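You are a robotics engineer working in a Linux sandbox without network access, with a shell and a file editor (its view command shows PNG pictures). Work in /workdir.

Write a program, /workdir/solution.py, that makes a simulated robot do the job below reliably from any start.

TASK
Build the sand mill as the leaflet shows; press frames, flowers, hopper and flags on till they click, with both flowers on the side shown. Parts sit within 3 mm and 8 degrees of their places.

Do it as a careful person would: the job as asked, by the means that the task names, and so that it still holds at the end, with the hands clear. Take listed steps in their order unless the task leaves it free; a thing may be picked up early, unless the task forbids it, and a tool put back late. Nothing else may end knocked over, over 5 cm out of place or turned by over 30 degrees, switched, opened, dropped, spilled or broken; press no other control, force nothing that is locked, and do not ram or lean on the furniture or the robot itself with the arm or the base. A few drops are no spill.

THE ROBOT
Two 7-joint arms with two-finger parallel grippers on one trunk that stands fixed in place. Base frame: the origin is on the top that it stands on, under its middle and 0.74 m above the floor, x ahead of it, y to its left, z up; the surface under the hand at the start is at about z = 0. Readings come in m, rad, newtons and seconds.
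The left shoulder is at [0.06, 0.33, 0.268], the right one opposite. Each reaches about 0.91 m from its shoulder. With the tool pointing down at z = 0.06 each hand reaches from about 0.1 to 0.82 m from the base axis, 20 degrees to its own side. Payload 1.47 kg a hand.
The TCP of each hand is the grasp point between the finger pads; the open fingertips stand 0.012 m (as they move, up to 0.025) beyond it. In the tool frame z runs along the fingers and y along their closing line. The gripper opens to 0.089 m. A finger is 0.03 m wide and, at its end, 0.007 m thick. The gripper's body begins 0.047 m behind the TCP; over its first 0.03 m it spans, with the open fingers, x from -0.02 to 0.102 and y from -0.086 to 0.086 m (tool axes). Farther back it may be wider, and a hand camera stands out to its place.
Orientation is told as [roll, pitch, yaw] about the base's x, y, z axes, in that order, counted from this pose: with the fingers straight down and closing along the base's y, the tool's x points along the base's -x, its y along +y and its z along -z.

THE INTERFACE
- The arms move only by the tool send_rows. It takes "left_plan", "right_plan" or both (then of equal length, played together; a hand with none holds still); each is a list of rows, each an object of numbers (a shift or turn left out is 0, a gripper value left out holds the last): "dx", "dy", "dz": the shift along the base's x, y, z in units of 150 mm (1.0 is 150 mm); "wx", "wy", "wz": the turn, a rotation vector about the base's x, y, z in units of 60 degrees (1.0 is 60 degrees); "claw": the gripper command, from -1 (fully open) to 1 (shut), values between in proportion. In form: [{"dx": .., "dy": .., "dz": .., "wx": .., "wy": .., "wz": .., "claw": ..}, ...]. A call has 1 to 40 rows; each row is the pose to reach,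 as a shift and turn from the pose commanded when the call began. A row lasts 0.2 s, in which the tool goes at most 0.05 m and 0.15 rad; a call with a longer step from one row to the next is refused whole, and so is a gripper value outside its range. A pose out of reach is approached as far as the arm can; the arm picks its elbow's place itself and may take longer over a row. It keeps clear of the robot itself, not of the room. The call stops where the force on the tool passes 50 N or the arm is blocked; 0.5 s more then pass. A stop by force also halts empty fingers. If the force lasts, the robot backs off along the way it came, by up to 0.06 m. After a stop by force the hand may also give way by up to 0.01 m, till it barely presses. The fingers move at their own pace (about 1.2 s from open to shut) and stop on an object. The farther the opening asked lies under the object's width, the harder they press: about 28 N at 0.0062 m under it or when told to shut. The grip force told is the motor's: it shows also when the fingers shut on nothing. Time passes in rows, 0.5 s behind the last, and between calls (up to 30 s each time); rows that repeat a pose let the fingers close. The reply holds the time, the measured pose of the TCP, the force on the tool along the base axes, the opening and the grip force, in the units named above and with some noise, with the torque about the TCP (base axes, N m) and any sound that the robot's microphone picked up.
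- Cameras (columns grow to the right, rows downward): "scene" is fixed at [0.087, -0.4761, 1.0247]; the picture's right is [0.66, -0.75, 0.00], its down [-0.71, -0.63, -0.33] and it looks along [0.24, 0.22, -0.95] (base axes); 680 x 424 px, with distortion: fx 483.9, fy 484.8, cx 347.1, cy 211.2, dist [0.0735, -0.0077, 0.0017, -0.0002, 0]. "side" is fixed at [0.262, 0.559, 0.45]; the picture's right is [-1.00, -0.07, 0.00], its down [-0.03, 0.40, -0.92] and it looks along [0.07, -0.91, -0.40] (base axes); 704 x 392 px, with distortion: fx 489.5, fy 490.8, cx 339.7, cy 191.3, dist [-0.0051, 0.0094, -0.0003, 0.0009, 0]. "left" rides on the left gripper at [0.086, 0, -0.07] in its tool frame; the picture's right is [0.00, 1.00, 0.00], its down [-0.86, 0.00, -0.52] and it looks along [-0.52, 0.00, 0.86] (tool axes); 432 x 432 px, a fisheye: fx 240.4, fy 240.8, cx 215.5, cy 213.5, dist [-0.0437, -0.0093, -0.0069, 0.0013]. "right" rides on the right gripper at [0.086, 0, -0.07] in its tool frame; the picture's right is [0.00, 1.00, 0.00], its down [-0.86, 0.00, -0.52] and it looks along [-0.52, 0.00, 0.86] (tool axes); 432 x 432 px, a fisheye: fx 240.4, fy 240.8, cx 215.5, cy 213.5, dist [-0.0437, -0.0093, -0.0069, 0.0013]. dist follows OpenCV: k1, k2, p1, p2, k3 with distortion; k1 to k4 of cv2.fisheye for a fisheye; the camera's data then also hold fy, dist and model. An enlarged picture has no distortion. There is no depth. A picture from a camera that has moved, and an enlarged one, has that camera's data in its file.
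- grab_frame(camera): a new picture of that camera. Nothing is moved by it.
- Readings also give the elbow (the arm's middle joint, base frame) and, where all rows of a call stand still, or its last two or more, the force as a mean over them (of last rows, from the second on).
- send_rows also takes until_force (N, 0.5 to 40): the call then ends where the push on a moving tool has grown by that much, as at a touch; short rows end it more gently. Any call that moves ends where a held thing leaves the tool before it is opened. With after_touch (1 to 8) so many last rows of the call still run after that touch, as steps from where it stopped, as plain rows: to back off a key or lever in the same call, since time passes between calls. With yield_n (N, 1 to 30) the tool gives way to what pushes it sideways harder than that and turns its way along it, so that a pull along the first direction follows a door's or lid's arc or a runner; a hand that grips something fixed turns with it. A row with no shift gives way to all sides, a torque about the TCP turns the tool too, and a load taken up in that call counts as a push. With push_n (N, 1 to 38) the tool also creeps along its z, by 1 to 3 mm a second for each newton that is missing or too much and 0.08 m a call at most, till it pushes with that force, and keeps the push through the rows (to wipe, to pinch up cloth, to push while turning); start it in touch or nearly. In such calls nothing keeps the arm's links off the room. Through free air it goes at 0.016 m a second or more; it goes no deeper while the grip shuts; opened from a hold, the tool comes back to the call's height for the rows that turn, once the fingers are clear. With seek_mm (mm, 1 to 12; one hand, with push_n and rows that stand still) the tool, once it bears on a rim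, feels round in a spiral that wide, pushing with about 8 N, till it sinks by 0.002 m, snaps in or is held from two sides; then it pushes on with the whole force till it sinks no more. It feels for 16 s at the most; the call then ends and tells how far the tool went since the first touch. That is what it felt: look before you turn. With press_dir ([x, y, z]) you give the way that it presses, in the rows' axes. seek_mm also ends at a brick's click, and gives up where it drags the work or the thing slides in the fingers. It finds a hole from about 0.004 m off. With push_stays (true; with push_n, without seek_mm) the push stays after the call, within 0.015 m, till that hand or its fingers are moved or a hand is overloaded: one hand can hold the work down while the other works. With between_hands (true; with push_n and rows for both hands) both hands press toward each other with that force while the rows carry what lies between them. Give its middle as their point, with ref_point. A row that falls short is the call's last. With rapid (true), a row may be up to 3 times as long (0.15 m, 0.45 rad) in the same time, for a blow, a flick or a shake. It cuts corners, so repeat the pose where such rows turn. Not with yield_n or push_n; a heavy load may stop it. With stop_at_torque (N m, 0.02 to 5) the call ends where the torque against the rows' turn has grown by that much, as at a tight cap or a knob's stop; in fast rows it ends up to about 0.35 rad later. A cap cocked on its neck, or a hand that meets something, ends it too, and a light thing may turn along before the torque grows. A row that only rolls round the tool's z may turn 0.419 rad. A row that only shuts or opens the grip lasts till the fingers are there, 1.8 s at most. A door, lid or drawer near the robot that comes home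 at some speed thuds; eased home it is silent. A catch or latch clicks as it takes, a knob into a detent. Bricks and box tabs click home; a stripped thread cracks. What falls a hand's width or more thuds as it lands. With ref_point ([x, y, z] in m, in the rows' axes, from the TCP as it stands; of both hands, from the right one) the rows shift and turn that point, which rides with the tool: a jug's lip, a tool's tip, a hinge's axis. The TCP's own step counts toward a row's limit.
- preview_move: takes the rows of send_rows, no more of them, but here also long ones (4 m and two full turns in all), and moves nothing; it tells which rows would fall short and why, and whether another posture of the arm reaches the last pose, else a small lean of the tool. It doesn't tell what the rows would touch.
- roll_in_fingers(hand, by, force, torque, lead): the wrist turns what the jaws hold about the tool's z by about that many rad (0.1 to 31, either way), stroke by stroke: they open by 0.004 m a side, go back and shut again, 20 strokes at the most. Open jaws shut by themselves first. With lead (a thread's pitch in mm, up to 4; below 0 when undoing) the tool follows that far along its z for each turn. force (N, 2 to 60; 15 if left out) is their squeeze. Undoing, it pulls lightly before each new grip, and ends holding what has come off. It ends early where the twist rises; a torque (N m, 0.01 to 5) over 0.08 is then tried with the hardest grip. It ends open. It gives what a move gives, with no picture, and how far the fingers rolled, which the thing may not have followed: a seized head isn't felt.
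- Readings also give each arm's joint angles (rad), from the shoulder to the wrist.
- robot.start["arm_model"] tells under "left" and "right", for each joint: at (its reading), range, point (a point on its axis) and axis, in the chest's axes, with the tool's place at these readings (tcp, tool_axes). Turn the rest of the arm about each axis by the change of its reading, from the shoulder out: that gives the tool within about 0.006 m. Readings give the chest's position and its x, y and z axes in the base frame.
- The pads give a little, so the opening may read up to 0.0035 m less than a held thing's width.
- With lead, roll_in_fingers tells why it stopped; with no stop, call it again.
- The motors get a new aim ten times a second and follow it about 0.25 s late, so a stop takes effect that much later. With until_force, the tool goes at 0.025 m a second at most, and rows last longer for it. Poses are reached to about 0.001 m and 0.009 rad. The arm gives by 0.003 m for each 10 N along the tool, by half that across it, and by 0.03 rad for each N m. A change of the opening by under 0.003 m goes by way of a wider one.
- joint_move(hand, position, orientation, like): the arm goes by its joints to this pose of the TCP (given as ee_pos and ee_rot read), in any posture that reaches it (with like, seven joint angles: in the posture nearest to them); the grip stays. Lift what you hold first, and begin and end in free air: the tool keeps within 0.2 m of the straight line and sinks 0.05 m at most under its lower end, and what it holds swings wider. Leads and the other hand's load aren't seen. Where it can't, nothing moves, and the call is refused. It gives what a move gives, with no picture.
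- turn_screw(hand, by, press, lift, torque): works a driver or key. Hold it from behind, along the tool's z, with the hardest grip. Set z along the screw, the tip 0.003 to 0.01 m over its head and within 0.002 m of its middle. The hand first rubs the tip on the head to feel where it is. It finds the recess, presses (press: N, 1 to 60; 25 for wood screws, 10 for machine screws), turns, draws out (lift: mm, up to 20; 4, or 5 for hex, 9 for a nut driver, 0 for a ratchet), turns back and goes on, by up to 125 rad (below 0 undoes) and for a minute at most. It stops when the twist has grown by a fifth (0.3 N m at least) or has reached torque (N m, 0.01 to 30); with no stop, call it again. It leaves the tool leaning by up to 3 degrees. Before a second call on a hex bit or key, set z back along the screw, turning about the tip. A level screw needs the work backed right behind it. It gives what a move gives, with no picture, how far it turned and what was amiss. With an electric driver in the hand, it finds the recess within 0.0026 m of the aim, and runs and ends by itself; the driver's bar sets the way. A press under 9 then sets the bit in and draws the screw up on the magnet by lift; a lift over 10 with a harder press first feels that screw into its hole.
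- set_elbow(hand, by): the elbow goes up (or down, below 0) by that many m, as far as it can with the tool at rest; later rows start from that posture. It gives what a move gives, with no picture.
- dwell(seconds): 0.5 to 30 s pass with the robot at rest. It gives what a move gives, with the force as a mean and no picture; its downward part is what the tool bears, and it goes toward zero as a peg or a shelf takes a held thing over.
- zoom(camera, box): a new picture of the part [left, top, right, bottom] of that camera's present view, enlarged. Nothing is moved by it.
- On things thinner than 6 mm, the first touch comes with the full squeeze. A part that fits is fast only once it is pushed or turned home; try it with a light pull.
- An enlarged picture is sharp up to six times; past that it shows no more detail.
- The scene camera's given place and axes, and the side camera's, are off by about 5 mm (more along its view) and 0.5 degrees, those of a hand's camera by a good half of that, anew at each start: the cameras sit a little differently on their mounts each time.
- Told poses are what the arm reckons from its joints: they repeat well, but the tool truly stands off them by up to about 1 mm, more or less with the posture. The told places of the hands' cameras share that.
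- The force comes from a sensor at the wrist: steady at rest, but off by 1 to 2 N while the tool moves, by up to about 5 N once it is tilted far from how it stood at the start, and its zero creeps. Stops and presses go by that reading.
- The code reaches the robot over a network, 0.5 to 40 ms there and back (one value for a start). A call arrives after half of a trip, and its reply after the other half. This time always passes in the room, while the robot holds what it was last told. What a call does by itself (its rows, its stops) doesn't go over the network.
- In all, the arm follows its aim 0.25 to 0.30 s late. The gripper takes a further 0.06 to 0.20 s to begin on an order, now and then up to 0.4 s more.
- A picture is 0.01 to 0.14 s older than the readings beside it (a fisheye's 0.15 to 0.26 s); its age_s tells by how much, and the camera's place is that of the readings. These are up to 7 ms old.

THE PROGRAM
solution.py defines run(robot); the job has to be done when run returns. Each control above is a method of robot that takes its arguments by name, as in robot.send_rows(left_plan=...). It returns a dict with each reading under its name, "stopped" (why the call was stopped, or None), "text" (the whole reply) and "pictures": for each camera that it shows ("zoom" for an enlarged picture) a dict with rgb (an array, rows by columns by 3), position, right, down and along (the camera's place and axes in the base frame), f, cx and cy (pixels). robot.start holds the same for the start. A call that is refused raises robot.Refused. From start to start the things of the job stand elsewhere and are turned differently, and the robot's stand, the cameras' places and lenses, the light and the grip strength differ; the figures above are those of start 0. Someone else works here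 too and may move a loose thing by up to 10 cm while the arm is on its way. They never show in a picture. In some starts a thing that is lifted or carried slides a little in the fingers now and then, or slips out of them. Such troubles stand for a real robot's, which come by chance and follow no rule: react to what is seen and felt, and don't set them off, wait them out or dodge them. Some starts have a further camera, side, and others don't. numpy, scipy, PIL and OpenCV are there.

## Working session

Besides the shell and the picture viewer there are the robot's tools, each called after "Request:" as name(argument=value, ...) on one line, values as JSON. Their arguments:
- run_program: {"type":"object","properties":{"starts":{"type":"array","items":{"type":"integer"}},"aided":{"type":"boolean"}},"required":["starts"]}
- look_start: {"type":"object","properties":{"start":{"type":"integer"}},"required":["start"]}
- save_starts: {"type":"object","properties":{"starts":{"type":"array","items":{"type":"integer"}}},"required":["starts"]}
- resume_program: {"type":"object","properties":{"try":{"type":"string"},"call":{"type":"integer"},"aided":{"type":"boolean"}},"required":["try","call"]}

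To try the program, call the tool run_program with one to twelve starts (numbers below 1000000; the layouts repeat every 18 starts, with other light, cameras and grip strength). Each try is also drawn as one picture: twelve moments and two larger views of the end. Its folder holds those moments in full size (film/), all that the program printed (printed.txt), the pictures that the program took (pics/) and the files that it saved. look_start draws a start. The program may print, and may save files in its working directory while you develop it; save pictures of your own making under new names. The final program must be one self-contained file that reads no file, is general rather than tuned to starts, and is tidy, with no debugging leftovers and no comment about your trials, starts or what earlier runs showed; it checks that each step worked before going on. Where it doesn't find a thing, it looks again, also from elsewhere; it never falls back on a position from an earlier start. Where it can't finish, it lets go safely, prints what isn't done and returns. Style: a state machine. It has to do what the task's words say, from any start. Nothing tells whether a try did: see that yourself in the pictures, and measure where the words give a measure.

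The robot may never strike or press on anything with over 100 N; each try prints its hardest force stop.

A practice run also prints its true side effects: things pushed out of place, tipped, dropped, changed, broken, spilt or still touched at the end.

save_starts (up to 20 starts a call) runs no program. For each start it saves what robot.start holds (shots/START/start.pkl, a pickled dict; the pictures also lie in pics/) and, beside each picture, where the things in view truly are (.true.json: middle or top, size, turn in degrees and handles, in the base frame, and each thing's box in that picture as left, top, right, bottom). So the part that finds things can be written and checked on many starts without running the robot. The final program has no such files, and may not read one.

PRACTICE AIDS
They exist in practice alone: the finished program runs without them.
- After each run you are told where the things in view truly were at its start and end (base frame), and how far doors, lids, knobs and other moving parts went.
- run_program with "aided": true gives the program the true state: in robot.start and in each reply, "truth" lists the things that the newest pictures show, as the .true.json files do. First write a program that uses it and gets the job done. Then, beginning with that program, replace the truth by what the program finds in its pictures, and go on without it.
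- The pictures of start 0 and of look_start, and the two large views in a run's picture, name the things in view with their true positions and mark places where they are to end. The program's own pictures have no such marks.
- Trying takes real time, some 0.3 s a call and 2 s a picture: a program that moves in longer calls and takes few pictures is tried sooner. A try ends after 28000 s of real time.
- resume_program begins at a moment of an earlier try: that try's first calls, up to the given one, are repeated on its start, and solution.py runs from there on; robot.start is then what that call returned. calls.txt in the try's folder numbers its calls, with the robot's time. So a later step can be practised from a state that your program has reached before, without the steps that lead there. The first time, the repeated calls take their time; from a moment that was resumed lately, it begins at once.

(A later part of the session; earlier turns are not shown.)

```bash
cd /workdir; cat src/k_plan.py; cat x/k6.py
```

```text
# ---------------------------------------------------------------------------
# Planning: which hand takes a part by which grasp, and where to
# ---------------------------------------------------------------------------

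BACK = 60 * MM    # a hand comes and leaves so far along its fingers
HOVER = 45 * MM   # a held part starts its way in so far before it meets anything
STRADDLE = 44 * MM   # open so wide, the fingers pass a flower and still stand on a plate


@dataclass
class Errand:
    """A part to be fetched for a seat, or without one to be set aside."""

    part: Part
    hand: Hand
    grasp: Grasp
    seat: Seat = None
    handed_over: bool = False
    cost: float = 0.0
    failures: int = 0


def backed(tool, by=BACK):
    return tool @ shift(z=-by)


def lean(tool):
    return math.acos(np.clip(-tool[2, 2], -1, 1))


def grippers_apart(a, b):
    """Whether two grasps leave each other room to come and go."""
    if a.tool[:3, 2] @ b.tool[:3, 2] > 0.75:
        return False
    for one, other in ((a, b), (b, a)):
        balls = balls_at(inv(one.tool) @ other.tool, box_balls(gripper_boxes(other.opening), 9 * MM))
        if (box_distance(swept_boxes(one.opening, BACK), balls[:, :3]) < balls[:, 3]).any():
            return False
    return True


class Planner:
    """Plans for one part among the other things as they stand, with that share of the usual room round the gripper."""

    def __init__(self, world, hands, part, room=1.0):
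        self.world, self.part, self.room = world.without(part), part, room * (0.5 if world.tight else 1)
        self.points = self.world.points()
        self.spaces = {hand: Space(self.world, hand) for hand in hands}

    def clear(self, tool, width, back=0.0):
        """Whether the gripper touches nothing at that pose and on its way back."""
        boxes = swept_boxes(width, back, self.room)
        corners = apply(tool, box_corners(boxes))
        if corners[:, 2].min() < -1.2 * MM or self.world.wall_gaps(corners).min() < (-15 * MM if self.world.tight else 0):
            return False
        points = self.points[((self.points > corners.min(0)) & (self.points < corners.max(0))).all(1)]
        points = apply(inv(tool), points)[:, None]
        return not ((points > boxes[..., 0]) & (points < boxes[..., 1])).all(2).any()

    def fits(self, tool, grasp, way):
        """Whether the gripper has room to come and close at that pose, and to carry the part along the way."""
        return (self.clear(tool, grasp.opening, BACK)
                and all(self.clear(moved(tool, way * share), grasp.width) for share in (0, 0.3, 0.6, 1)))

    def strain(self, hand, width, poses):
        """How awkward and how tight a way through the poses is for a hand at that opening."""
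        space = self.spaces[hand]
        space.tool = hand.tool_balls(width)
        path = space.work(poses)
        if path is None:
            return math.inf
        return hand.arm.strain(path).max() + max(0, 0.8 - space.spare(path, at_work=True).min() / (20 * MM))

    def lift(self):
        """The way up that takes the part above its neighbours."""
        around = np.linalg.norm((self.points - self.part.middle)[:, :2], axis=1) < self.part.kind.radius + 30 * MM
        return EZ * min(0.13, max(self.points[around, 2].max(initial=0) - self.part.skin[:, 2].min(), 0) + HOVER)

    def picks(self, grasps, useful=lambda hand, grasp, twin: True):
        """The grasps, and the errands that lift the part by a useful twin of them, roughly the best first."""
        lift, setbacks = self.lift(), self.part.setbacks
        twins = [(grasp.cost + 1.5 * lean(self.part.pose @ twin.tool) ** 2 + 0.05 * RANDOM.random()
                  + sum(twin.likeness(errand.grasp) for errand in setbacks), twin, grasp)
                 for grasp in grasps for twin in grasp.twins(self.part)]
        twins.sort(key=lambda entry: entry[0])
        options = ((cost, twin, grasp, hand) for cost, twin, grasp in twins
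                   if lean(tool := self.part.pose @ twin.tool) < 65 * DEG and self.fits(tool, twin, lift)
                   for hand in self.spaces if useful(hand, grasp, twin))
        for cost, twin, grasp, hand in itertools.islice(options, 500):
            tool = self.part.pose @ twin.tool
            strain = self.strain(hand, twin.opening, [backed(tool), tool, moved(tool, lift)])
            strain += 0.4 * sum(errand.hand is hand for errand in setbacks)
            if strain < math.inf:
                yield grasp, Errand(self.part, hand, twin, cost=cost + strain)

    def may_press(self, hand, seat):
        """Whether the other hand can back this one up at the seat, if that is needed."""
        return not seat.backed or seat.local[0, 3] * hand.arm.mirror > 0 and self.backing(hand.other, seat) is not None

    def placing(self, hand, grasp, seat):
        """The cost and the part's pose for the best way to seat it by that grasp."""
        if not self.may_press(hand, seat):
            return math.inf, None
        goal, way = self.world.seated(seat).pose, self.world.way_out(seat) * (seat.free + HOVER)
        if seat.kind.folds in (1, 2):
            goals = goal @ seat.kind.twins
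        else:
            upright = heading(goal[2]) - heading(-grasp.tool[:, 2])
            goals = [goal @ turn(EZ * (upright + angle * DEG)) for angle in range(0, 360, 30)]
        best = math.inf, None
        for goal in sorted(goals, key=lambda T: lean(T @ grasp.tool)):
            tool = goal @ grasp.tool
            cost = 3 * lean(tool)
            if cost < min(best[0], 4.5) and self.fits(tool, grasp, way):
                cost += self.strain(hand, grasp.opening, [moved(tool, way), tool, backed(tool)])
                best = (cost, goal) if cost < best[0] else best
        return best

    def backing(self, hand, seat):
        """The pose in which a hand can hold the mill against the push on a seat, or None."""
        return next((tool for tool in backing_poses(self.world.site, seat) if self.clear(backed(tool, 4 * MM), 0, BACK)
                     and self.strain(hand, 0, [backed(tool), tool]) < math.inf), None)

    def direct(self, seat):
        """The best errand that takes the part to the seat in one hand, or None."""
        placings = {(hand, grasp): self.placing(hand, grasp, seat)[0]
                    for hand in self.spaces for grasp in GRASPS[seat.kind] if grasp.seats}
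        picks = self.picks([grasp for grasp in GRASPS[seat.kind] if grasp.seats],
                           lambda hand, grasp, twin: placings[hand, grasp] < math.inf)
        errands = (replace(errand, seat=seat, cost=errand.cost + placings[errand.hand, grasp]) for grasp, errand in picks)
        return min(itertools.islice(errands, 16), key=lambda errand: errand.cost, default=None)

    def takings(self, hand, seat):
        """The grasps by which a hand can seat the part, the best first."""
        costs = {grasp: grasp.cost + self.placing(hand, grasp, seat)[0] for grasp in GRASPS[seat.kind] if grasp.seats}
        grasps = [grasp for grasp in sorted(costs, key=costs.get) if costs[grasp] < math.inf]
        return [twin for grasp in grasps for twin in grasp.twins(self.part)[::1 if seat.kind.folds else 3]]

    def meeting(self, giver, given, takings):
        """A grasp for the other hand and the part's pose for a handover, or None."""
        taker = giver.other
        places = lattice((0.26, 0.32, 0.38), np.arange(-0.16, 0.17, 0.04), (0.12, 0.2, 0.28, 0.37)).reshape(-1, 3)
        places = places[self.spaces[giver].things.query(places)[0] > 0.1]
        turns = np.array([pose(axes=R) for R in Rotation.random(1000, RANDOM).as_matrix()])
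        for taken in itertools.islice((grasp for grasp in takings if grippers_apart(given, grasp)), 4):
            grasps = {giver: given, taker: taken}
            ease = sum((turns @ grasp.tool)[:, :3, 2] @ (0, hand.arm.mirror, -1) for hand, grasp in grasps.items())
            poses = np.array([moved(axes, RANDOM.choice(places)) for axes in turns[np.argsort(-ease)[:16]] for _ in range(3)])
            costs = 2 * poses[:, 2, 3] + sum(self.spaces[hand].strains(backed(poses @ grasp.tool, 1.5 * BACK))
                                             for hand, grasp in grasps.items())
            for T in poses[np.argsort(costs)[:min(8, np.isfinite(costs).sum())]]:
                giving, taking = T @ given.tool, T @ taken.tool
                paths = {giver: self.spaces[giver].work([giving, backed(giving, 1.5 * BACK)]),
                         taker: self.spaces[taker].work([backed(taking, 1.5 * BACK), taking])}
                if all(path is not None and self.spaces[hand].spare(path).min() > 0 for hand, path in paths.items()) and all(
                        ball_gaps(hand.arm.balls(path), hand.other.balls(paths[hand.other])).min() > 30 * MM + self.world.berth
                        for hand, path in paths.items()):
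                    return taken, T
        return None

    def handed_over(self, seat, grasps):
        """An errand that lifts the part by one of the grasps and takes it to the seat by way of the other hand, or None."""
        takings = {hand: self.takings(hand.other, seat) for hand in self.spaces}
        picks = self.picks(grasps, lambda hand, _, twin: any(grippers_apart(twin, grasp) for grasp in takings[hand]))
        for errand in sorted((errand for _, errand in itertools.islice(picks, 6)), key=lambda errand: errand.cost):
            if self.meeting(errand.hand, errand.grasp, takings[errand.hand]):
                return replace(errand, seat=seat, handed_over=True)
        return None

    def spots(self, hand, grasp):
        """Free places on the table, best in reach of both hands, where the hand can put the part down.

        If the grasp does not let it lie, the part is let go leaning or standing.
        """
        kind, site = self.part.kind, self.world.site
        places = lattice(np.arange(0.1, 0.5, 0.02), np.arange(self.world.low[1] + 0.11, 0.3, 0.02)).reshape(-1, 2)
        feet = np.concatenate([circle(0.1) + h.arm.shoulder[:2] for h in hand.rig.hands] + [circle(0.1)])
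        filled = np.r_[self.points[:, :2], apply(site, BASE.skin * 1.3)[:, :2], feet]
        room = cKDTree(filled[spread(filled, 5 * MM)]).query(places)[0] - kind.radius
        costs = (np.linalg.norm(places - (0.28, -0.05), axis=1) + 0.4 * np.linalg.norm(places - self.part.middle[:2], axis=1)
                 - 3 * np.minimum(room, 0.04))
        places = places[[i for i in np.argsort(costs) if room[i] > 10 * MM]]
        places = places[np.sort(spread(places, 0.05))[:30]]
        lying = laid_down(kind, self.part.pose)
        for share in (0, 0.4, 1):
            T = turn(share * swing((lying @ grasp.tool)[:3, 2], -EZ)) @ lying
            T = moved(T, -np.r_[apply(T, kind.middle)[:2], apply(T, kind.corners)[:, 2].min()])
            lowest = apply(T @ grasp.tool, box_corners(swept_boxes(grasp.opening)))[:, 2].min()
            T = moved(T, EZ * np.clip(1 * MM - lowest, 0, 15 * MM))
            for place in places:
                tools = [shift(*place) @ turn(EZ * yaw * DEG) @ T @ grasp.tool for yaw in range(0, 360, 45)]
                strains = [self.strain(hand, grasp.opening, [moved(tool, HOVER * EZ), tool, backed(tool)])
                           if self.fits(tool, grasp, HOVER * EZ) else math.inf for tool in tools]
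                if min(strains) < math.inf:
                    yield tools[np.argmin(strains)] @ inv(grasp.tool)

    def spot(self, hand, grasp):
        """Where to put the part down, if possible so that one hand can take it from there to its seat; or None."""
        kind, spots = self.part.kind, list(itertools.islice(self.spots(hand, grasp), 10))
        seat = next((seat for seat in self.world.open_seats if seat.kind is kind and kind not in (BASE, FLAG)), None)
        handy = (T for T in spots if seat and Planner(self.world.before(seat), self.spaces, Part(kind, laid_down(kind, T))).direct(seat))
        return next(itertools.chain(handy, spots), None)

    def aside(self, grasps):
        """An errand that lifts the part by one of the grasps and sets it aside, or None."""
        if self.part.asides > (3 if self.world.tight else 1) or self.part.in_holder and self.part.kind is not FLOWER:
            return None
        errands = sorted((errand for _, errand in itertools.islice(self.picks(grasps), 6)), key=lambda errand: errand.cost)
        return next((errand for errand in errands if next(self.spots(errand.hand, errand.grasp), None) is not None), None)


def lies_on(part, under):
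    """Whether some of the part is straight above the other."""
    skin, below = part.skin, under.skin
    pairs = cKDTree(skin[:, :2]).sparse_distance_matrix(cKDTree(below[:, :2]), 1.5 * MM, output_type="ndarray")
    return len(pairs) > 0 and skin[pairs["i"], 2].mean() > below[pairs["j"], 2].mean()


def errand_for(world, hands, part, seat):
    """The errand that gets the part to its seat, or else to a free place from where it may get there; or None."""
    planner = Planner(world, hands, part)
    if seat and not any(planner.takings(hand, seat) for hand in hands):
        return None
    usual, odd = GRASPS[part.kind], ODD_GRASPS[part.kind]
    errand = planner.aside(usual) if len(part.setbacks) >= 2 + 3 * part.asides else None
    errand = errand or seat and (planner.direct(seat) or planner.handed_over(seat, usual)) or planner.aside(usual)
    if errand or not world.tight:
        return errand
    return seat and part.kind is not FLAG and planner.handed_over(seat, odd) or planner.aside(odd)


def freeing_errand(world, hands, part, seat=None, depth=2):
    """The errand for the part, or else one that clears away what hinders it; or None."""
    hindrances = [other for other in world.loose if other is not part and other.kind is FLAG and lies_on(other, part)]
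    errand = None if hindrances else errand_for(world, hands, part, seat)
    if errand or not depth:
        return errand
    if not hindrances:
        def distance(other):
            return min(norm(other.middle - part.middle), 0.4 * norm(other.middle - world.seated(seat).middle) if seat else 1)

        around = sorted((other for other in world.loose if other is not part and distance(other) < 0.12), key=distance)
        groups = [[other] for other in around] + [around] * (len(around) > 1)
        hindrances = next((group for group in groups if errand_for(world.without(*group), hands, part, seat)), [])
    clearing = (freeing_errand(world, hands, other, depth=depth - 1) for other in hindrances)
    return next(filter(None, clearing), None) or errand_for(world, hands, part, seat)


def reseating_errand(world, hands, seat):
    """The best way to take hold of a seated part once more, or None."""
    part = world.seated(seat)
    planner = Planner(world.but(seats=[other for other in world.seats if other is not seat]), hands, part)
    grasps = WAIST_GRASPS if seat.kind is SHORT_FRAME else [grasp for grasp in GRASPS[seat.kind] if grasp.seats]
    errands = []
    for grasp in (twin for grasp in grasps for twin in grasp.twins(part)):
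        tool = part.pose @ grasp.tool
        if lean(tool) < 80 * DEG and planner.fits(tool, grasp, 3 * MM * world.way_out(seat)):
            for hand in (hand for hand in hands if planner.may_press(hand, seat)):
                strain = planner.strain(hand, grasp.opening, [backed(tool), tool])
                errands.append(Errand(part, hand, grasp, seat, cost=grasp.cost + strain))
    return min((errand for errand in errands if errand.cost < math.inf), key=lambda errand: errand.cost, default=None)


def backing_poses(site, seat):
    """Poses in which shut fingertips hold the mill against the push on a seat, the best first.

    For a flower they stand against the short end of its axle, for a flag just over the roof's other end.
    """
    x, _, z = seat.local[:3, 3]
    if seat.kind is FLOWER:
        touch = pose((-36 * MM, 0, z), np.c_[EZ, -EY, EX])
        stances, aside = ((20, 0, 13), (30, 0, 14), (30, 90, 6.5), (30, -90, 6.5)), 3.5
    else:
        end = -np.sign(x)
        touch = pose((46 * MM * end, -25 * MM, z + 0.8 * MM), np.c_[EX * end, -EY * end, -EZ])
        stances, aside = ((40, 90, 7), (40, -90, 7), (30, 90, 7), (30, -90, 7)), 0
    return [site @ touch @ turn(EZ * roll * DEG) @ turn(EY * -pitch * DEG) @ shift(-edge * MM, aside * MM, -tip_reach(0))
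            @ turn(EZ * spin * DEG) for roll in (0, 30, -30) for pitch, spin, edge in stances]


def plate_end(site, seat, end):
    """The pose in which the lower corners of both fingertips touch the top of a plate at its +x or -x end."""
    touch = pose(seat.local[:3, 3] + (46.5 * MM * end, 0, 12 * MM), np.c_[-EX * end, EY * end, -EZ])
    return site @ touch @ turn(EY * 72 * DEG) @ shift(15 * MM, 0, -tip_reach(STRADDLE))


def crowding(world):
    """The loose parts that lie where the mill is to be, or too near it to be picked up once it has grown."""
    footprint = cKDTree(apply(world.site, BASE.skin)[:, :2])
    parts = []
    for part in world.loose:
        if part.kind is not BASE:
            x, y, _ = np.abs(apply(inv(world.site), part.middle))
            by_tower = math.hypot(max(x - 0.05, 0), max(y - 0.03, 0)) < 0.07 and part.kind not in (TALL_FRAME, BIG_WHEEL)
            if by_tower or footprint.query(part.skin[:, :2])[0].min() < 5 * MM:
                parts.append(part)
    return parts


def workable(world, hands):
    """Whether the hands have room at the world's site to press on the floor, and for the flowers, the tools and the flags."""
    tools = [part for part in world.loose if part.kind in (RAKE, SPADE)]
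    for seat in world.seats:
        if seat.kind is FLOOR:
            finished = world.before(world.seats[-1]).but(loose=[], tight=1)
            ends = {hand: plate_end(world.site, seat, hand.arm.mirror) for hand in hands}
            if any(Space(finished, hand).work([backed(tool), tool]) is None for hand, tool in ends.items()):
                return False
        elif seat.kind in (FLOWER, RAKE, SPADE, FLAG):
            planner = Planner(world.before(seat).but(loose=tools), hands, world.seated(seat))
            if not any(planner.placing(hand, grasp, seat)[0] < math.inf for hand in hands[seat.kind is not FLAG:]
                       for grasp in GRASPS[seat.kind] if grasp.seats):
                return False
    return True


def choose_site(world, hands, base):
    """Where to build: where the base lies if that will do, or else close by with the flowers' side to the right."""
    sites = [shift(x, base.pose[1, 3] + y) @ turn(EZ * -90 * DEG)
             for x in np.arange(0.24, 0.41, 0.02) for y in np.arange(-0.08, 0.09, 0.02)]
    if abs(wrap(heading(base.pose[:, 0]) + 90 * DEG)) < 15 * DEG:
        sites.append(base.pose)
    fixed = world.but(loose=[]).points()
    fixed = cKDTree(fixed[fixed[:, 2] < 0.05, :2])
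    options = []
    for site in sites:
        crowd = crowding(world.but(site=site))
        room = fixed.query(apply(site, BASE.skin[::5])[:, :2])[0].min()
        if room > (0 if site is base.pose else 10 * MM) and not any(part.kind in (SHORT_FRAME, RAKE, SPADE) for part in crowd):
            cost = norm(gap(site, base.pose)[0]) + abs(site[0, 3] - 0.32) + 0.1 * (len(crowd) + (site is not base.pose))
            options.append((cost, world.but(site=site).without(base, *crowd)))
    for _, option in sorted(options, key=lambda entry: entry[0]):
        if workable(option, hands):
            return option.site
    raise Lost("there is no room to build the mill")


def next_errand(world, hands):
    """What to do next for the first open seat. Parts that there is no way to fetch are forgotten, to be found anew."""
    seat = world.open_seats[0]
    crowd = crowding(world) if len(world.mill) <= 1 else []
    wanted = [(part, None) for part in crowd] or [(part, seat) for part in world.loose if part.kind is seat.kind]
    for world.tight, depth in ((0, 0), (1, 0), (0, 2), (2, 0), (2, 2)):
        errands = [errand for part, goal in wanted if (errand := freeing_errand(world, hands, part, goal, depth))]
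        if errands:
            return min(errands, key=lambda errand: (errand.seat is None, errand.handed_over, errand.cost))
    world.berth = 0.0
    world.loose = [part for part in world.loose if part.kind is BASE or all(part is not other for other, _ in wanted)]
    raise Lost(f"no way was found to fetch the {seat.kind.name}")



def next_errand(world,hands):
    for p in world.loose:
        if p.kind in (FLAG,FLOWER,HOPPER) and not p.asides and (norm((p.middle-hands[1].arm.shoulder)[:2])<.17 or world.wall_gaps(p.skin).min()<.015):
            for world.tight in (0,1,2):
                e=errand_for(world,hands,p,None)
                if e: log('tight',world.tight);return e
            log('no errand',p.kind.name)
    J=JOB[0];world.tight=True
    for x in (.291,.27):
      for h in hands[:1]:
        site=shift(x,-.052)@turn(EZ*-90*DEG)
        tool=moved(plate_end(site,world.seats[4],h.arm.mirror),4*MM*EZ);h.grip(STRADDLE)
        try:
            J.enter(h,[backed(tool),tool]);log('posture',h.posture,Space(world,h).gaps(h.posture[None],True)*1000);h.glide(tool);log('posture',h.posture);J.leave(h)
        except Trouble as e: log('!!',e)
    raise RuntimeError('end')
CAP[0]=200;MOST_TROUBLES=6
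```

```bash
cd /workdir; grep -n "^!!" runs/047_start{113,114,121,124,125}/out.txt | cut -c1-200; ls runs/047_start121 | head -100 | tr '\n' ' '; cat x/dev.py
```

```text
runs/047_start113/out.txt:31:!! SURVEY: not found: hopper, teal frame, spade, rake
runs/047_start113/out.txt:63:!! SURVEY: not found: spade, rake
runs/047_start113/out.txt:96:!! SURVEY: not found: floor, flower, rake
runs/047_start113/out.txt:596:!! INSERT: the right arm was stopped: stopped (right hand): the held thing left the tool; the commanded pose is now the measured one
runs/047_start114/out.txt:51:!! PICK_UP: the left hand was stopped: stopped in row 1 (left hand): the held thing left the tool; the commanded pose is now the measured one
runs/047_start114/out.txt:231:!! INSERT: the floor has turned in the fingers
runs/047_start114/out.txt:609:!! HAND_OVER: the hands cannot meet with the flag
runs/047_start114/out.txt:612:!! HAND_OVER: the hands cannot meet with the flag
runs/047_start114/out.txt:615:!! HAND_OVER: the hands cannot meet with the flag
runs/047_start114/out.txt:646:!! HAND_OVER: the left hand was stopped: out of reach
runs/047_start121/out.txt:495:!! INSPECT: the flower is not where it was expected
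runs/047_start121/out.txt:789:!! INSERT: the flag is not where it was expected
runs/047_start121/out.txt:801:!! INSERT: the flag is not where it was expected
runs/047_start121/out.txt:843:!! INSERT: the flag is not where it was expected
runs/047_start121/out.txt:858:!! PUT_DOWN: the flag is not where it was expected
runs/047_start121/out.txt:941:!! INSERT: the left hand was stopped: out of reach
runs/047_start121/out.txt:944:!! RECOVER: the left hand was stopped: out of reach
runs/047_start124/out.txt:551:!! PICK_UP: seen from close by, the flag needs another grasp
runs/047_start124/out.txt:562:!! PICK_UP: seen from close by, the flag needs another grasp
runs/047_start124/out.txt:583:!! HAND_OVER: the flag has turned in the fingers
runs/047_start125/out.txt:465:!! INSERT: the left hand was stopped: out of reach
runs/047_start125/out.txt:526:!! INSERT: the rake caught on its way in
runs/047_start125/out.txt:549:!! INSERT: the rake caught on its way in
runs/047_start125/out.txt:572:!! INSERT: the rake caught on its way in
runs/047_start125/out.txt:830:!! PRESS_HOME: no room to work for the left hand
runs/047_start125/out.txt:835:!! PRESS_HOME: no room to work for the left hand
runs/047_start125/out.txt:840:!! PRESS_HOME: no room to work for the left hand
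runs/047_start125/out.txt:870:!! PRESS_HOME: no room to work for the left hand
runs/047_start125/out.txt:875:!! PRESS_HOME: no room to work for the left hand
runs/047_start125/out.txt:928:!! PRESS_HOME: no room to work for the left hand
runs/047_start125/out.txt:998:!! PRESS_HOME: no room to work for the left hand
runs/047_start125/out.txt:1003:!! PRESS_HOME: no room to work for the left hand
runs/047_start125/out.txt:1048:!! PRESS_HOME: no room to work for the left hand
runs/047_start125/out.txt:1053:!! PRESS_HOME: no room to work for the left hand
runs/047_start125/out.txt:1061:!! Not done: 2 of the joints did not click
calls.txt film film.png fit001.jpg fit002.jpg fit003.jpg fit004.jpg fit005.jpg fit006.jpg fit007.jpg fit008.jpg fit009.jpg fit010.jpg fit011.jpg fit012.jpg fit013.jpg fit014.jpg fit015.jpg fit016.jpg fit017.jpg fit018.jpg fit019.jpg fit020.jpg fit021.jpg fit022.jpg fit023.jpg fit024.jpg fit025.jpg fit026.jpg fit027.jpg fit028.jpg fit029.jpg fit030.jpg fit031.jpg fit032.jpg fit033.jpg fit034.jpg fit035.jpg fit036.jpg fit037.jpg fit038.jpg fit039.jpg fit040.jpg fit041.jpg fit042.jpg fit043.jpg fit044.jpg fit045.jpg fit046.jpg fit047.jpg fit048.jpg fit049.jpg fit050.jpg fit051.jpg fit052.jpg fit053.jpg fit054.jpg fit055.jpg fit056.jpg fit057.jpg fit058.jpg fit059.jpg fit060.jpg fit061.jpg fit062.jpg fit063.jpg fit064.jpg fit065.jpg fit066.jpg fit067.jpg fit068.jpg fit069.jpg fit070.jpg fit071.jpg fit072.jpg fit073.jpg fit074.jpg fit075.jpg fit076.jpg fit077.jpg fit078.jpg fit079.jpg fit080.jpg fit081.jpg fit082.jpg fit083.jpg fit084.jpg fit085.jpg fit086.jpg fit087.jpg fit088.jpg fit089.jpg fit090.jpg fit091.jpg fit092.jpg fit093.jpg m049.pkl m067.pkl m068.pkl m069.pkl # ---- dev harness: logging, picture dumps, resume support
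import builtins, pickle, time as _time, os, traceback, base64, zlib, warnings
warnings.filterwarnings('ignore',message='Gimbal');np.set_printoptions(suppress=True,precision=2,linewidth=200)
_f=open('out.txt','w')
def log(*a): builtins.print(*a,file=_f,flush=True)
def print(*a): log('!!',*a);builtins.print(*a)
def P3(T): return '(%s | %s)'%(' '.join('%.1f'%v for v in T[:3,3]/MM),' '.join('%.1f'%v for v in Rotation.from_matrix(T[:3,:3]).as_euler('xyz',degrees=True)))
def D3(A,B):
    d=gap(A,B);return '[%s | %s]'%(' '.join('%.1f'%v for v in d[0]/MM),' '.join('%.1f'%v for v in d[1]/DEG))
CAP=[1700,1500];_call=Rig.call;_N=[0];_last=[_time.process_time()];JOB=[None]
def _logged(self,control,**k):
    CAP[0]-=1
    if CAP[0]<0 or _time.process_time()>CAP[1]: raise RuntimeError('CAP')
    cpu=_time.process_time()-_last[0]
    try: r=_call(self,control,**k)
    except Trouble as e:
        log('   REFUSED',control,e);raise
    _N[0]+=1;_last[0]=_time.process_time()
    s=f"   #{_N[0]} t={self.readings['clock']} cpu {cpu:.1f} {control} {k.get('camera','')}"+' '.join(f'{a}={b}' for a,b in k.items() if a in('until_force','push_n','seek_mm','yield_n','push_stays'))
    for H in self.hands:
        h=H.name
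        if k.get('hand')==h or h+'_plan' in k:
            s+=f" {h} {P3(H.pose@TOOL_DOWN)} F{r[h+'_wrist_force']} w{r[h+'_width']*1000:.1f}/{r[h+'_finger_force']:.0f}"
            if control=='joint_move': s+=" q["+' '.join('%.2f'%a for a in H.posture)+f"] dq {np.abs(H.posture-k['like']).max():.2f}"+(f" LIKE {np.array(k['like'])}" if r['stopped'] else '')
    ex=[l for l in r['text'].split('\n') if l and not l.startswith(('left_','right_','chest','clock','left joints','right joints','truth','head pan'))] if control not in('zoom','grab_frame') else re.findall('heard.*',r['text'])
    if control not in('dwell','zoom') or ex: log(s,*ex)
    return r
Rig.call=_logged
_K=[0];_views=[None]
def dump(bodies,others):
    _K[0]+=1;ims=[];cover=triangles_of([p for b in bodies for p in b.pieces]+list(others))
    for v in _views[0][:4]:
        im=v.rgb.copy()
        for b in bodies:
            for u in v.project(Matches(v,b,cover,.001).points): cv2.circle(im,tuple(np.round(u*16).astype(int).tolist()),6,(255,0,255) if b.pieces[0][0].colour not in('pink','purple','red') else (0,255,0),-1,cv2.LINE_AA,4)
        ims.append(cv2.resize(im,(432,432)))
    if ims: cv2.imwrite(f'fit{_K[0]:03d}.jpg',np.concatenate(ims+[0*ims[0]]*(2-len(ims)),1)[...,::-1])
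    return cover
_measure=Eyes.measure
def keep(bodies,views,others):
    nn=lambda L:[(k.name,T) for k,T in L]
    pickle.dump(([(nn(b.pieces),b.sigma,b.frame) for b in bodies],[dict(vars(v),camera=vars(v.camera),smooth=None,_labels=None) for v in views],nn(others)),open(f'm{_K[0]+1:03d}.pkl','wb'))
def measure(self,bodies,views,others,**k):
    before=[b.pose for b in bodies]
    if bodies[0].pieces[0][0] is FLAG: keep(bodies,views,others)
    try: _measure(self,bodies,views,others,**k)
    except Lost:
        if bodies[0].pieces[0][0] is not FLAG: keep(bodies,views,others)
        raise
    finally:
        cover=dump(bodies,others);DEBUG.clear()
        for b,T in zip(bodies,before): log(f'  fit{_K[0]}',b.pieces[0][0].name,'s %.2f c %.2f n %d v%d'%(b.score,colour_share(b.pieces,views,cover),b.points,len(views)),P3(b.pose),'moved',D3(T,b.pose))
Eyes.measure=measure
def _wrap(cls,name,after):
    f=getattr(cls,name)
    def g(self,*a,**k):
        r=f(self,*a,**k);after(self,r,*a);return r
    setattr(cls,name,g)
_wrap(Eyes,'calibrate',lambda s,r,*a:[log('  CAM',h.name,P3(h.camera.error)) for h in s.rig.hands])
_wrap(Eyes,'sight',lambda s,r,h,*a:log('  HOLD',P3(h.hold)))
_wrap(Eyes,'inspect',lambda s,r,h,seat:log('  CHECK',seat.kind.name,'%.1f mm %.1f deg'%tuple(np.array(seat.kind.miss(r[0].pose,r[1]@seat.local))/(MM,DEG)),P3(inv(r[1])@r[0].pose)))
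def _found(s,r,kind,*a):
    log('  FIND',kind.name,r and P3(r.pose),DEBUG);DEBUG.clear()
_wrap(Finder,'find',_found)
_SV=[]
def _keep(s,r,pic,hand):
    if not JOB[0].world.fixtures: _SV.append((hand.name,pic,r.triangles.astype(np.float32),r.balls));pickle.dump(_SV,open('sv.pkl','wb'))
_wrap(Rig,'view',_keep)
_KINDS={k.name:k for k in KIT+[RACK,STAND,LEAFLET]};SNAP={}
def snapshot(J,state):
    W=J.world;pp=lambda L:[(p.kind.name,p.pose) for p in L];e=J.errand
    SNAP['static']=dict(low=W.low,high=W.high,clutter=W.clutter.astype(np.float16),fixtures=pp(W.fixtures))
    SNAP.setdefault(_N[0],dict(state=state,site=W.site,filled=[s.filled for s in W.seats],locals=[s.local for s in W.seats],loose=pp(W.loose),clicks=J.rig.clicks,surveys=J.eyes.surveys,
      readings={k:v for k,v in J.rig.readings.items() if k.startswith(('left_','right_'))},
      hands=[(h.camera.error,h.camera.gains,h.aim,h.hold,bool(h.load)) for h in J.hands],
      errand=e and (pp([e.part])[0],W.loose.index(e.part) if e.part in W.loose else None,J.hands.index(e.hand),vars(e.grasp),e.seat and W.seats.index(e.seat),e.handed_over)))
    pickle.dump(SNAP,open('snap.pkl','wb'))
def restore(J,S,s):
    W=J.world;pp=lambda L:[Part(_KINDS[n],T) for n,T in L]
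    W.low,W.high,W.clutter,W.fixtures,W.ground=S['low'],S['high'],S['clutter'].astype(float),pp(S['fixtures']),0.
    W.site,W.loose,J.rig.snaps,J.eyes.surveys=s['site'],pp(s['loose']),s['clicks'],s['surveys']
    J.eyes.stale=False
    if s['locals'][11][2,3]<.1:
        o=[*range(11),13,11,12,14,15,16];s=dict(s,locals=[s['locals'][i] for i in o],filled=[s['filled'][i] for i in o])
    for a,b in zip(W.seats,s.get('locals',[])): a.local=b
    for a,b in zip(W.seats,s['filled']): a.filled=b
    e=s['errand']
    if e: J.errand=Errand(pp([e[0]])[0] if e[1] is None else W.loose[e[1]],J.hands[e[2]],Grasp(**{'slew':np.eye(4),**e[3]}),None if e[4] is None else W.seats[e[4]],e[5])
    for h,(h.camera.error,h.camera.gains,h.aim,h.hold,l) in zip(J.hands,s['hands']): h.load=J.errand.part if l else None
    return State[s['state']]
HOOK=[lambda J,state:None]
def _state(st):
    f=getattr(Job,st.name.lower())
    def g(self):
        e=self.errand
        log('==',_N[0],st.name,'clicks',self.rig.clicks,*([e.part.kind.name,e.hand.name,'seat',e.seat and self.world.seats.index(e.seat),'HO'*e.handed_over,P3(e.part.pose),'lean %d'%(lean(e.part.pose@e.grasp.tool)/DEG),'cost %.1f'%e.cost] if st is State.PICK_UP else []))
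        snapshot(self,st.name)
        if HOOK[0](self,st): return None
        return f(self)
    setattr(Job,st.name.lower(),g)
for _s in State: _state(_s)
RESUME=None;MOST_TROUBLES=14
def run(robot):
    try:
        first=State.SURVEY
        if RESUME:
            S,s,_N[0]=pickle.loads(zlib.decompress(base64.b64decode(RESUME)))
            st=dict(robot.start);st.update(robot.dwell(seconds=0.5));st['pictures']={h:robot.grab_frame(camera=h)['pictures'][h] for h in('left','right')};st['pictures']['scene']=st['pictures']['left'];robot.start=st;_N[0]+=3
        J=JOB[0]=Job(robot)
        if RESUME: first=restore(J,S,s)
        J.run(first)
    except Exception: log(traceback.format_exc());builtins.print('EXC',traceback.format_exc()[-300:])
```

```bash
cd /workdir; cat src/f_hand.py
```

```text
# ---------------------------------------------------------------------------
# Driving the robot
# ---------------------------------------------------------------------------

OUT_OF_REACH = "out of reach"


class Trouble(Exception):
    """A step did not go as planned."""


class Lost(Trouble):
    """Something is not where it was thought to be."""


class Refusal(Trouble):
    """The robot would not do as it was told."""


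class Hand:
    """One arm with its gripper and camera."""

    def __init__(self, rig, name):
        self.rig, self.name = rig, name
        start = rig.robot.start
        self.arm = Arm(start["arm_model"][name], pose(start["chest position"], np.array(start["chest axes"]).T))
        self.camera = Camera()
        self.first_view, self.first_pose = View(start["pictures"][name], self.camera), self.pose
        self.mount = inv(self.pose) @ self.first_view.told
        self.aim = self.pose
        self.exit = None                         # while it is in among things, the pose by which it gets out
        self.load, self.hold = None, np.eye(4)   # the part in the fingers, and its pose in the tool frame

    def reading(self, what):
        return np.array(self.rig.readings[f"{self.name}_{what}"], float)

    @property
    def other(self):
        return self.rig.hands[self is self.rig.hands[0]]

    @property
    def pose(self):
        return pose(self.reading("ee_pos"), Rotation.from_euler("xyz", self.reading("ee_rot")).as_matrix()) @ TOOL_DOWN

    @property
    def posture(self):
        return self.reading("joint angles")

    @property
    def width(self):
        return float(np.clip(self.reading("width"), 0, WIDE_OPEN))

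    @property
    def force(self):
        return self.reading("wrist_force")

    def tool_balls(self, width):
        """Balls that hold the gripper at that opening and its load, in the tool frame."""
        balls = box_balls(gripper_boxes(width), 36 * MM)
        if self.load:
            skin = apply(self.hold, self.load.kind.skin)
            balls = np.r_[balls, [(*point, 10 * MM) for point in skin[spread(skin, 20 * MM)]]]
        return balls

    def balls(self, postures=None):
        """Balls that hold arm, gripper and load in all those postures, or as they are now."""
        postures = self.posture if postures is None else postures
        tool = balls_at(self.arm.tool_at(postures), self.tool_balls(self.width))
        return np.concatenate([self.arm.balls(postures), tool], -2).reshape(-1, 4)

    def looking(self, target, azimuth, elevation, distance):
        """The tool's pose that lets the camera look at the target. The azimuth counts toward the hand's own side."""
        axes = (turn(EZ * azimuth * DEG * -self.arm.mirror) @ turn(EY * elevation * DEG))[:3, [1, 2, 0]]
        return pose(target - axes[:, 2] * distance, axes) @ inv(self.mount)

    def view_from(self, tool):
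        """What the camera's geometry would be with the tool at that pose."""
        view = self.first_view.copy()
        view.told = tool @ self.mount
        return view

    def rows(self, poses, width=None):
        """The poses as an argument of send_rows."""
        plan = []
        for T in poses:
            by, vector = gap(self.aim, T)
            plan.append(dict(zip(("dx", "dy", "dz", "wx", "wy", "wz"), np.r_[by / 0.15, vector / (60 * DEG)].tolist())))
            if width is not None:
                plan[-1]["claw"] = float(np.clip(1 - 2 * width / WIDE_OPEN, -1, 1))
        return {f"{self.name}_plan": plan}

    def lift_off(self, width):
        """End a push: let the strain go where the tool stands, and back away along the fingers."""
        poses = [self.pose, self.pose @ shift(z=-4 * MM), self.pose @ shift(z=-10 * MM)]
        self.aim = self.pose if self.rig.call("send_rows", **self.rows(poses, width))["stopped"] else poses[-1]

    def glide(self, goal, step=15 * MM, width=None, **options):
        """Go straight to the goal. Tells whether a touch that the options wait for ended it."""
        for _ in range(6):
            poses = line(self.aim, goal, step, 0.1)
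            stopped = self.rig.call("send_rows", **self.rows(poses[:40], width), **options)["stopped"]
            if not stopped:
                self.aim = poses[:40][-1]
                if len(poses) <= 40:
                    return False
            elif "as much as was asked" in stopped:
                way = unit(gap(self.aim, goal)[0])
                self.aim = moved(self.aim, way * (gap(self.aim, self.pose)[0] @ way))
                return True
            else:
                self.aim = self.pose
                if self.load or "left the tool" not in stopped:
                    break
        raise (Refusal if stopped == OUT_OF_REACH else Lost)(f"the {self.name} hand was stopped: {stopped}")

    def feel(self, goal, force=3, step=1 * MM):
        """Go gently toward the goal till the tool touches something. Tells how much of the way is left."""
        self.glide(goal, step, until_force=force)
        return norm(gap(self.aim, goal)[0])

    def grip(self, width):
        self.rig.call("send_rows", **self.rows([self.aim] * 2, width))

    def jump(self, posture, goal):
        """Go by the joints to the goal, in about that posture."""
        angles = Rotation.from_matrix((goal @ TOOL_DOWN)[:3, :3]).as_euler("xyz")
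        reply = self.rig.call("joint_move", hand=self.name, position=goal[:3, 3].tolist(),
                              orientation=angles.tolist(), like=np.asarray(posture).tolist())
        self.aim = self.pose if reply["stopped"] else goal
        if reply["stopped"]:
            raise Lost(f"the {self.name} arm was stopped: {reply['stopped']}")


class Push:
    """A hand's push in one direction, from where it is aimed at the start."""

    def __init__(self, hand, way):
        self.hand, self.way = hand, way
        self.start, self.onward = hand.aim, 0.0
        self.free_force, self.free_moment = hand.force, hand.reading("moment")

    @property
    def force(self):
        return max(0.0, (self.free_force - self.hand.force) @ self.way)

    @property
    def depth(self):
        return gap(self.start, self.hand.pose)[0] @ self.way

    def advance(self):
        """Aim a little farther. Empty fingers also roll, till both bear alike."""
        hand = self.hand
        self.onward = max(self.depth, self.onward if self.force < 0.6 else -math.inf) + 0.4 * MM
        if not hand.load:
            axis = unit(np.cross(hand.pose[:3, 1], self.way))
            roll = 0.03 * (hand.reading("moment") - self.free_moment) @ axis
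            self.start = turn(axis * roll, apply(self.start, (-15 * MM, 0, tip_reach(hand.width)))) @ self.start

    def aim(self, load):
        """The aim at which the yielding arm keeps to its line while its fingertips push with that load."""
        hand, T = self.hand, moved(self.start, self.way * self.onward)
        return moved(T, *hand.arm.give(hand.posture, self.way * load, T[:3, 2] * tip_reach(hand.width)))


class Rig:
    """The robot: its newest readings, its hands and its cameras."""

    def __init__(self, robot):
        self.robot = robot
        self.readings = dict(robot.start)
        self.snaps = self.pops = 0   # how often joints were heard to click, and to come open again
        self.at_rest = True
        self.hands = [Hand(self, "left"), Hand(self, "right")]

    @property
    def clicks(self):
        return self.snaps - self.pops

    def call(self, control, **arguments):
        try:
            reply = getattr(self.robot, control)(**arguments)
        except self.robot.Refused as refusal:
            raise Refusal(f"{control} was refused: {refusal}") from None
        self.readings.update(reply)
        heard = " ".join(re.findall("heard:.*", reply["text"]))
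        self.snaps += heard.count("snap") + heard.count("click")
        self.pops += heard.count("pop")
        self.at_rest = control in ("dwell", "zoom", "grab_frame")
        if OUT_OF_REACH in reply["text"] and not reply["stopped"]:
            return {**reply, "stopped": OUT_OF_REACH}
        return reply

    def step(self, aims, relax=False):
        """Take some hands at once to aims close by, and let the forces settle. They may first let their strain go."""
        plans = {}
        for hand, aim in aims.items():
            plans.update(hand.rows([hand.pose if relax else aim, aim, aim]))
        stopped = self.call("send_rows", **plans)["stopped"]
        for hand, aim in aims.items():
            hand.aim = hand.pose if stopped else aim

    def view(self, picture, hand):
        own, other = (apply(h.pose, box_triangles(gripper_boxes(h.width)[:end], 1 * MM))
                      for h, end in ((hand, -2), (hand.other, None)))
        balls = [h.arm.balls(h.posture) for h in self.hands]
        return View(picture, hand.camera, np.r_[own, other], np.concatenate(balls + [TRUNK_BALLS]))

    def picture(self, control, hand, **arguments):
        if not self.at_rest:
            self.call("dwell", seconds=0.5)
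        pictures = self.call(control, camera=hand.name, **arguments)["pictures"]
        return self.view(next(iter(pictures.values())), hand)

    def wide_view(self, hand):
        view = self.picture("grab_frame", hand)
        view.balance()
        return view

    def close_view(self, hand, points, margin=8 * MM):
        """An enlarged view of the points from a hand's camera, or None if it does not look their way."""
        lens = hand.view_from(hand.pose)
        rays = apply(inv(lens.pose), points)
        rays = rays[(unit(rays)[:, 2] > math.cos(50 * DEG)) & (unit(rays)[:, 1] < 0.5)]
        if len(rays) < 0.4 * len(points):
            return None
        slopes = rays[:, :2] / rays[:, 2:]
        middle, half = (slopes.min(0) + slopes.max(0)) / 2, np.ptp(slopes, axis=0).max() / 2 + margin / rays[:, 2].mean()
        ends = lens.project(apply(lens.pose, [(*(middle + (0, side * half)), 1) for side in (-1, 1)]), rim=np.inf)
        box = np.clip([ends[:, 0].mean() - 12, ends[0, 1], ends[:, 0].mean() + 12, ends[1, 1] + 1], 0, lens.size[0])
        return self.picture("zoom", hand, box=box.astype(int).tolist())
```

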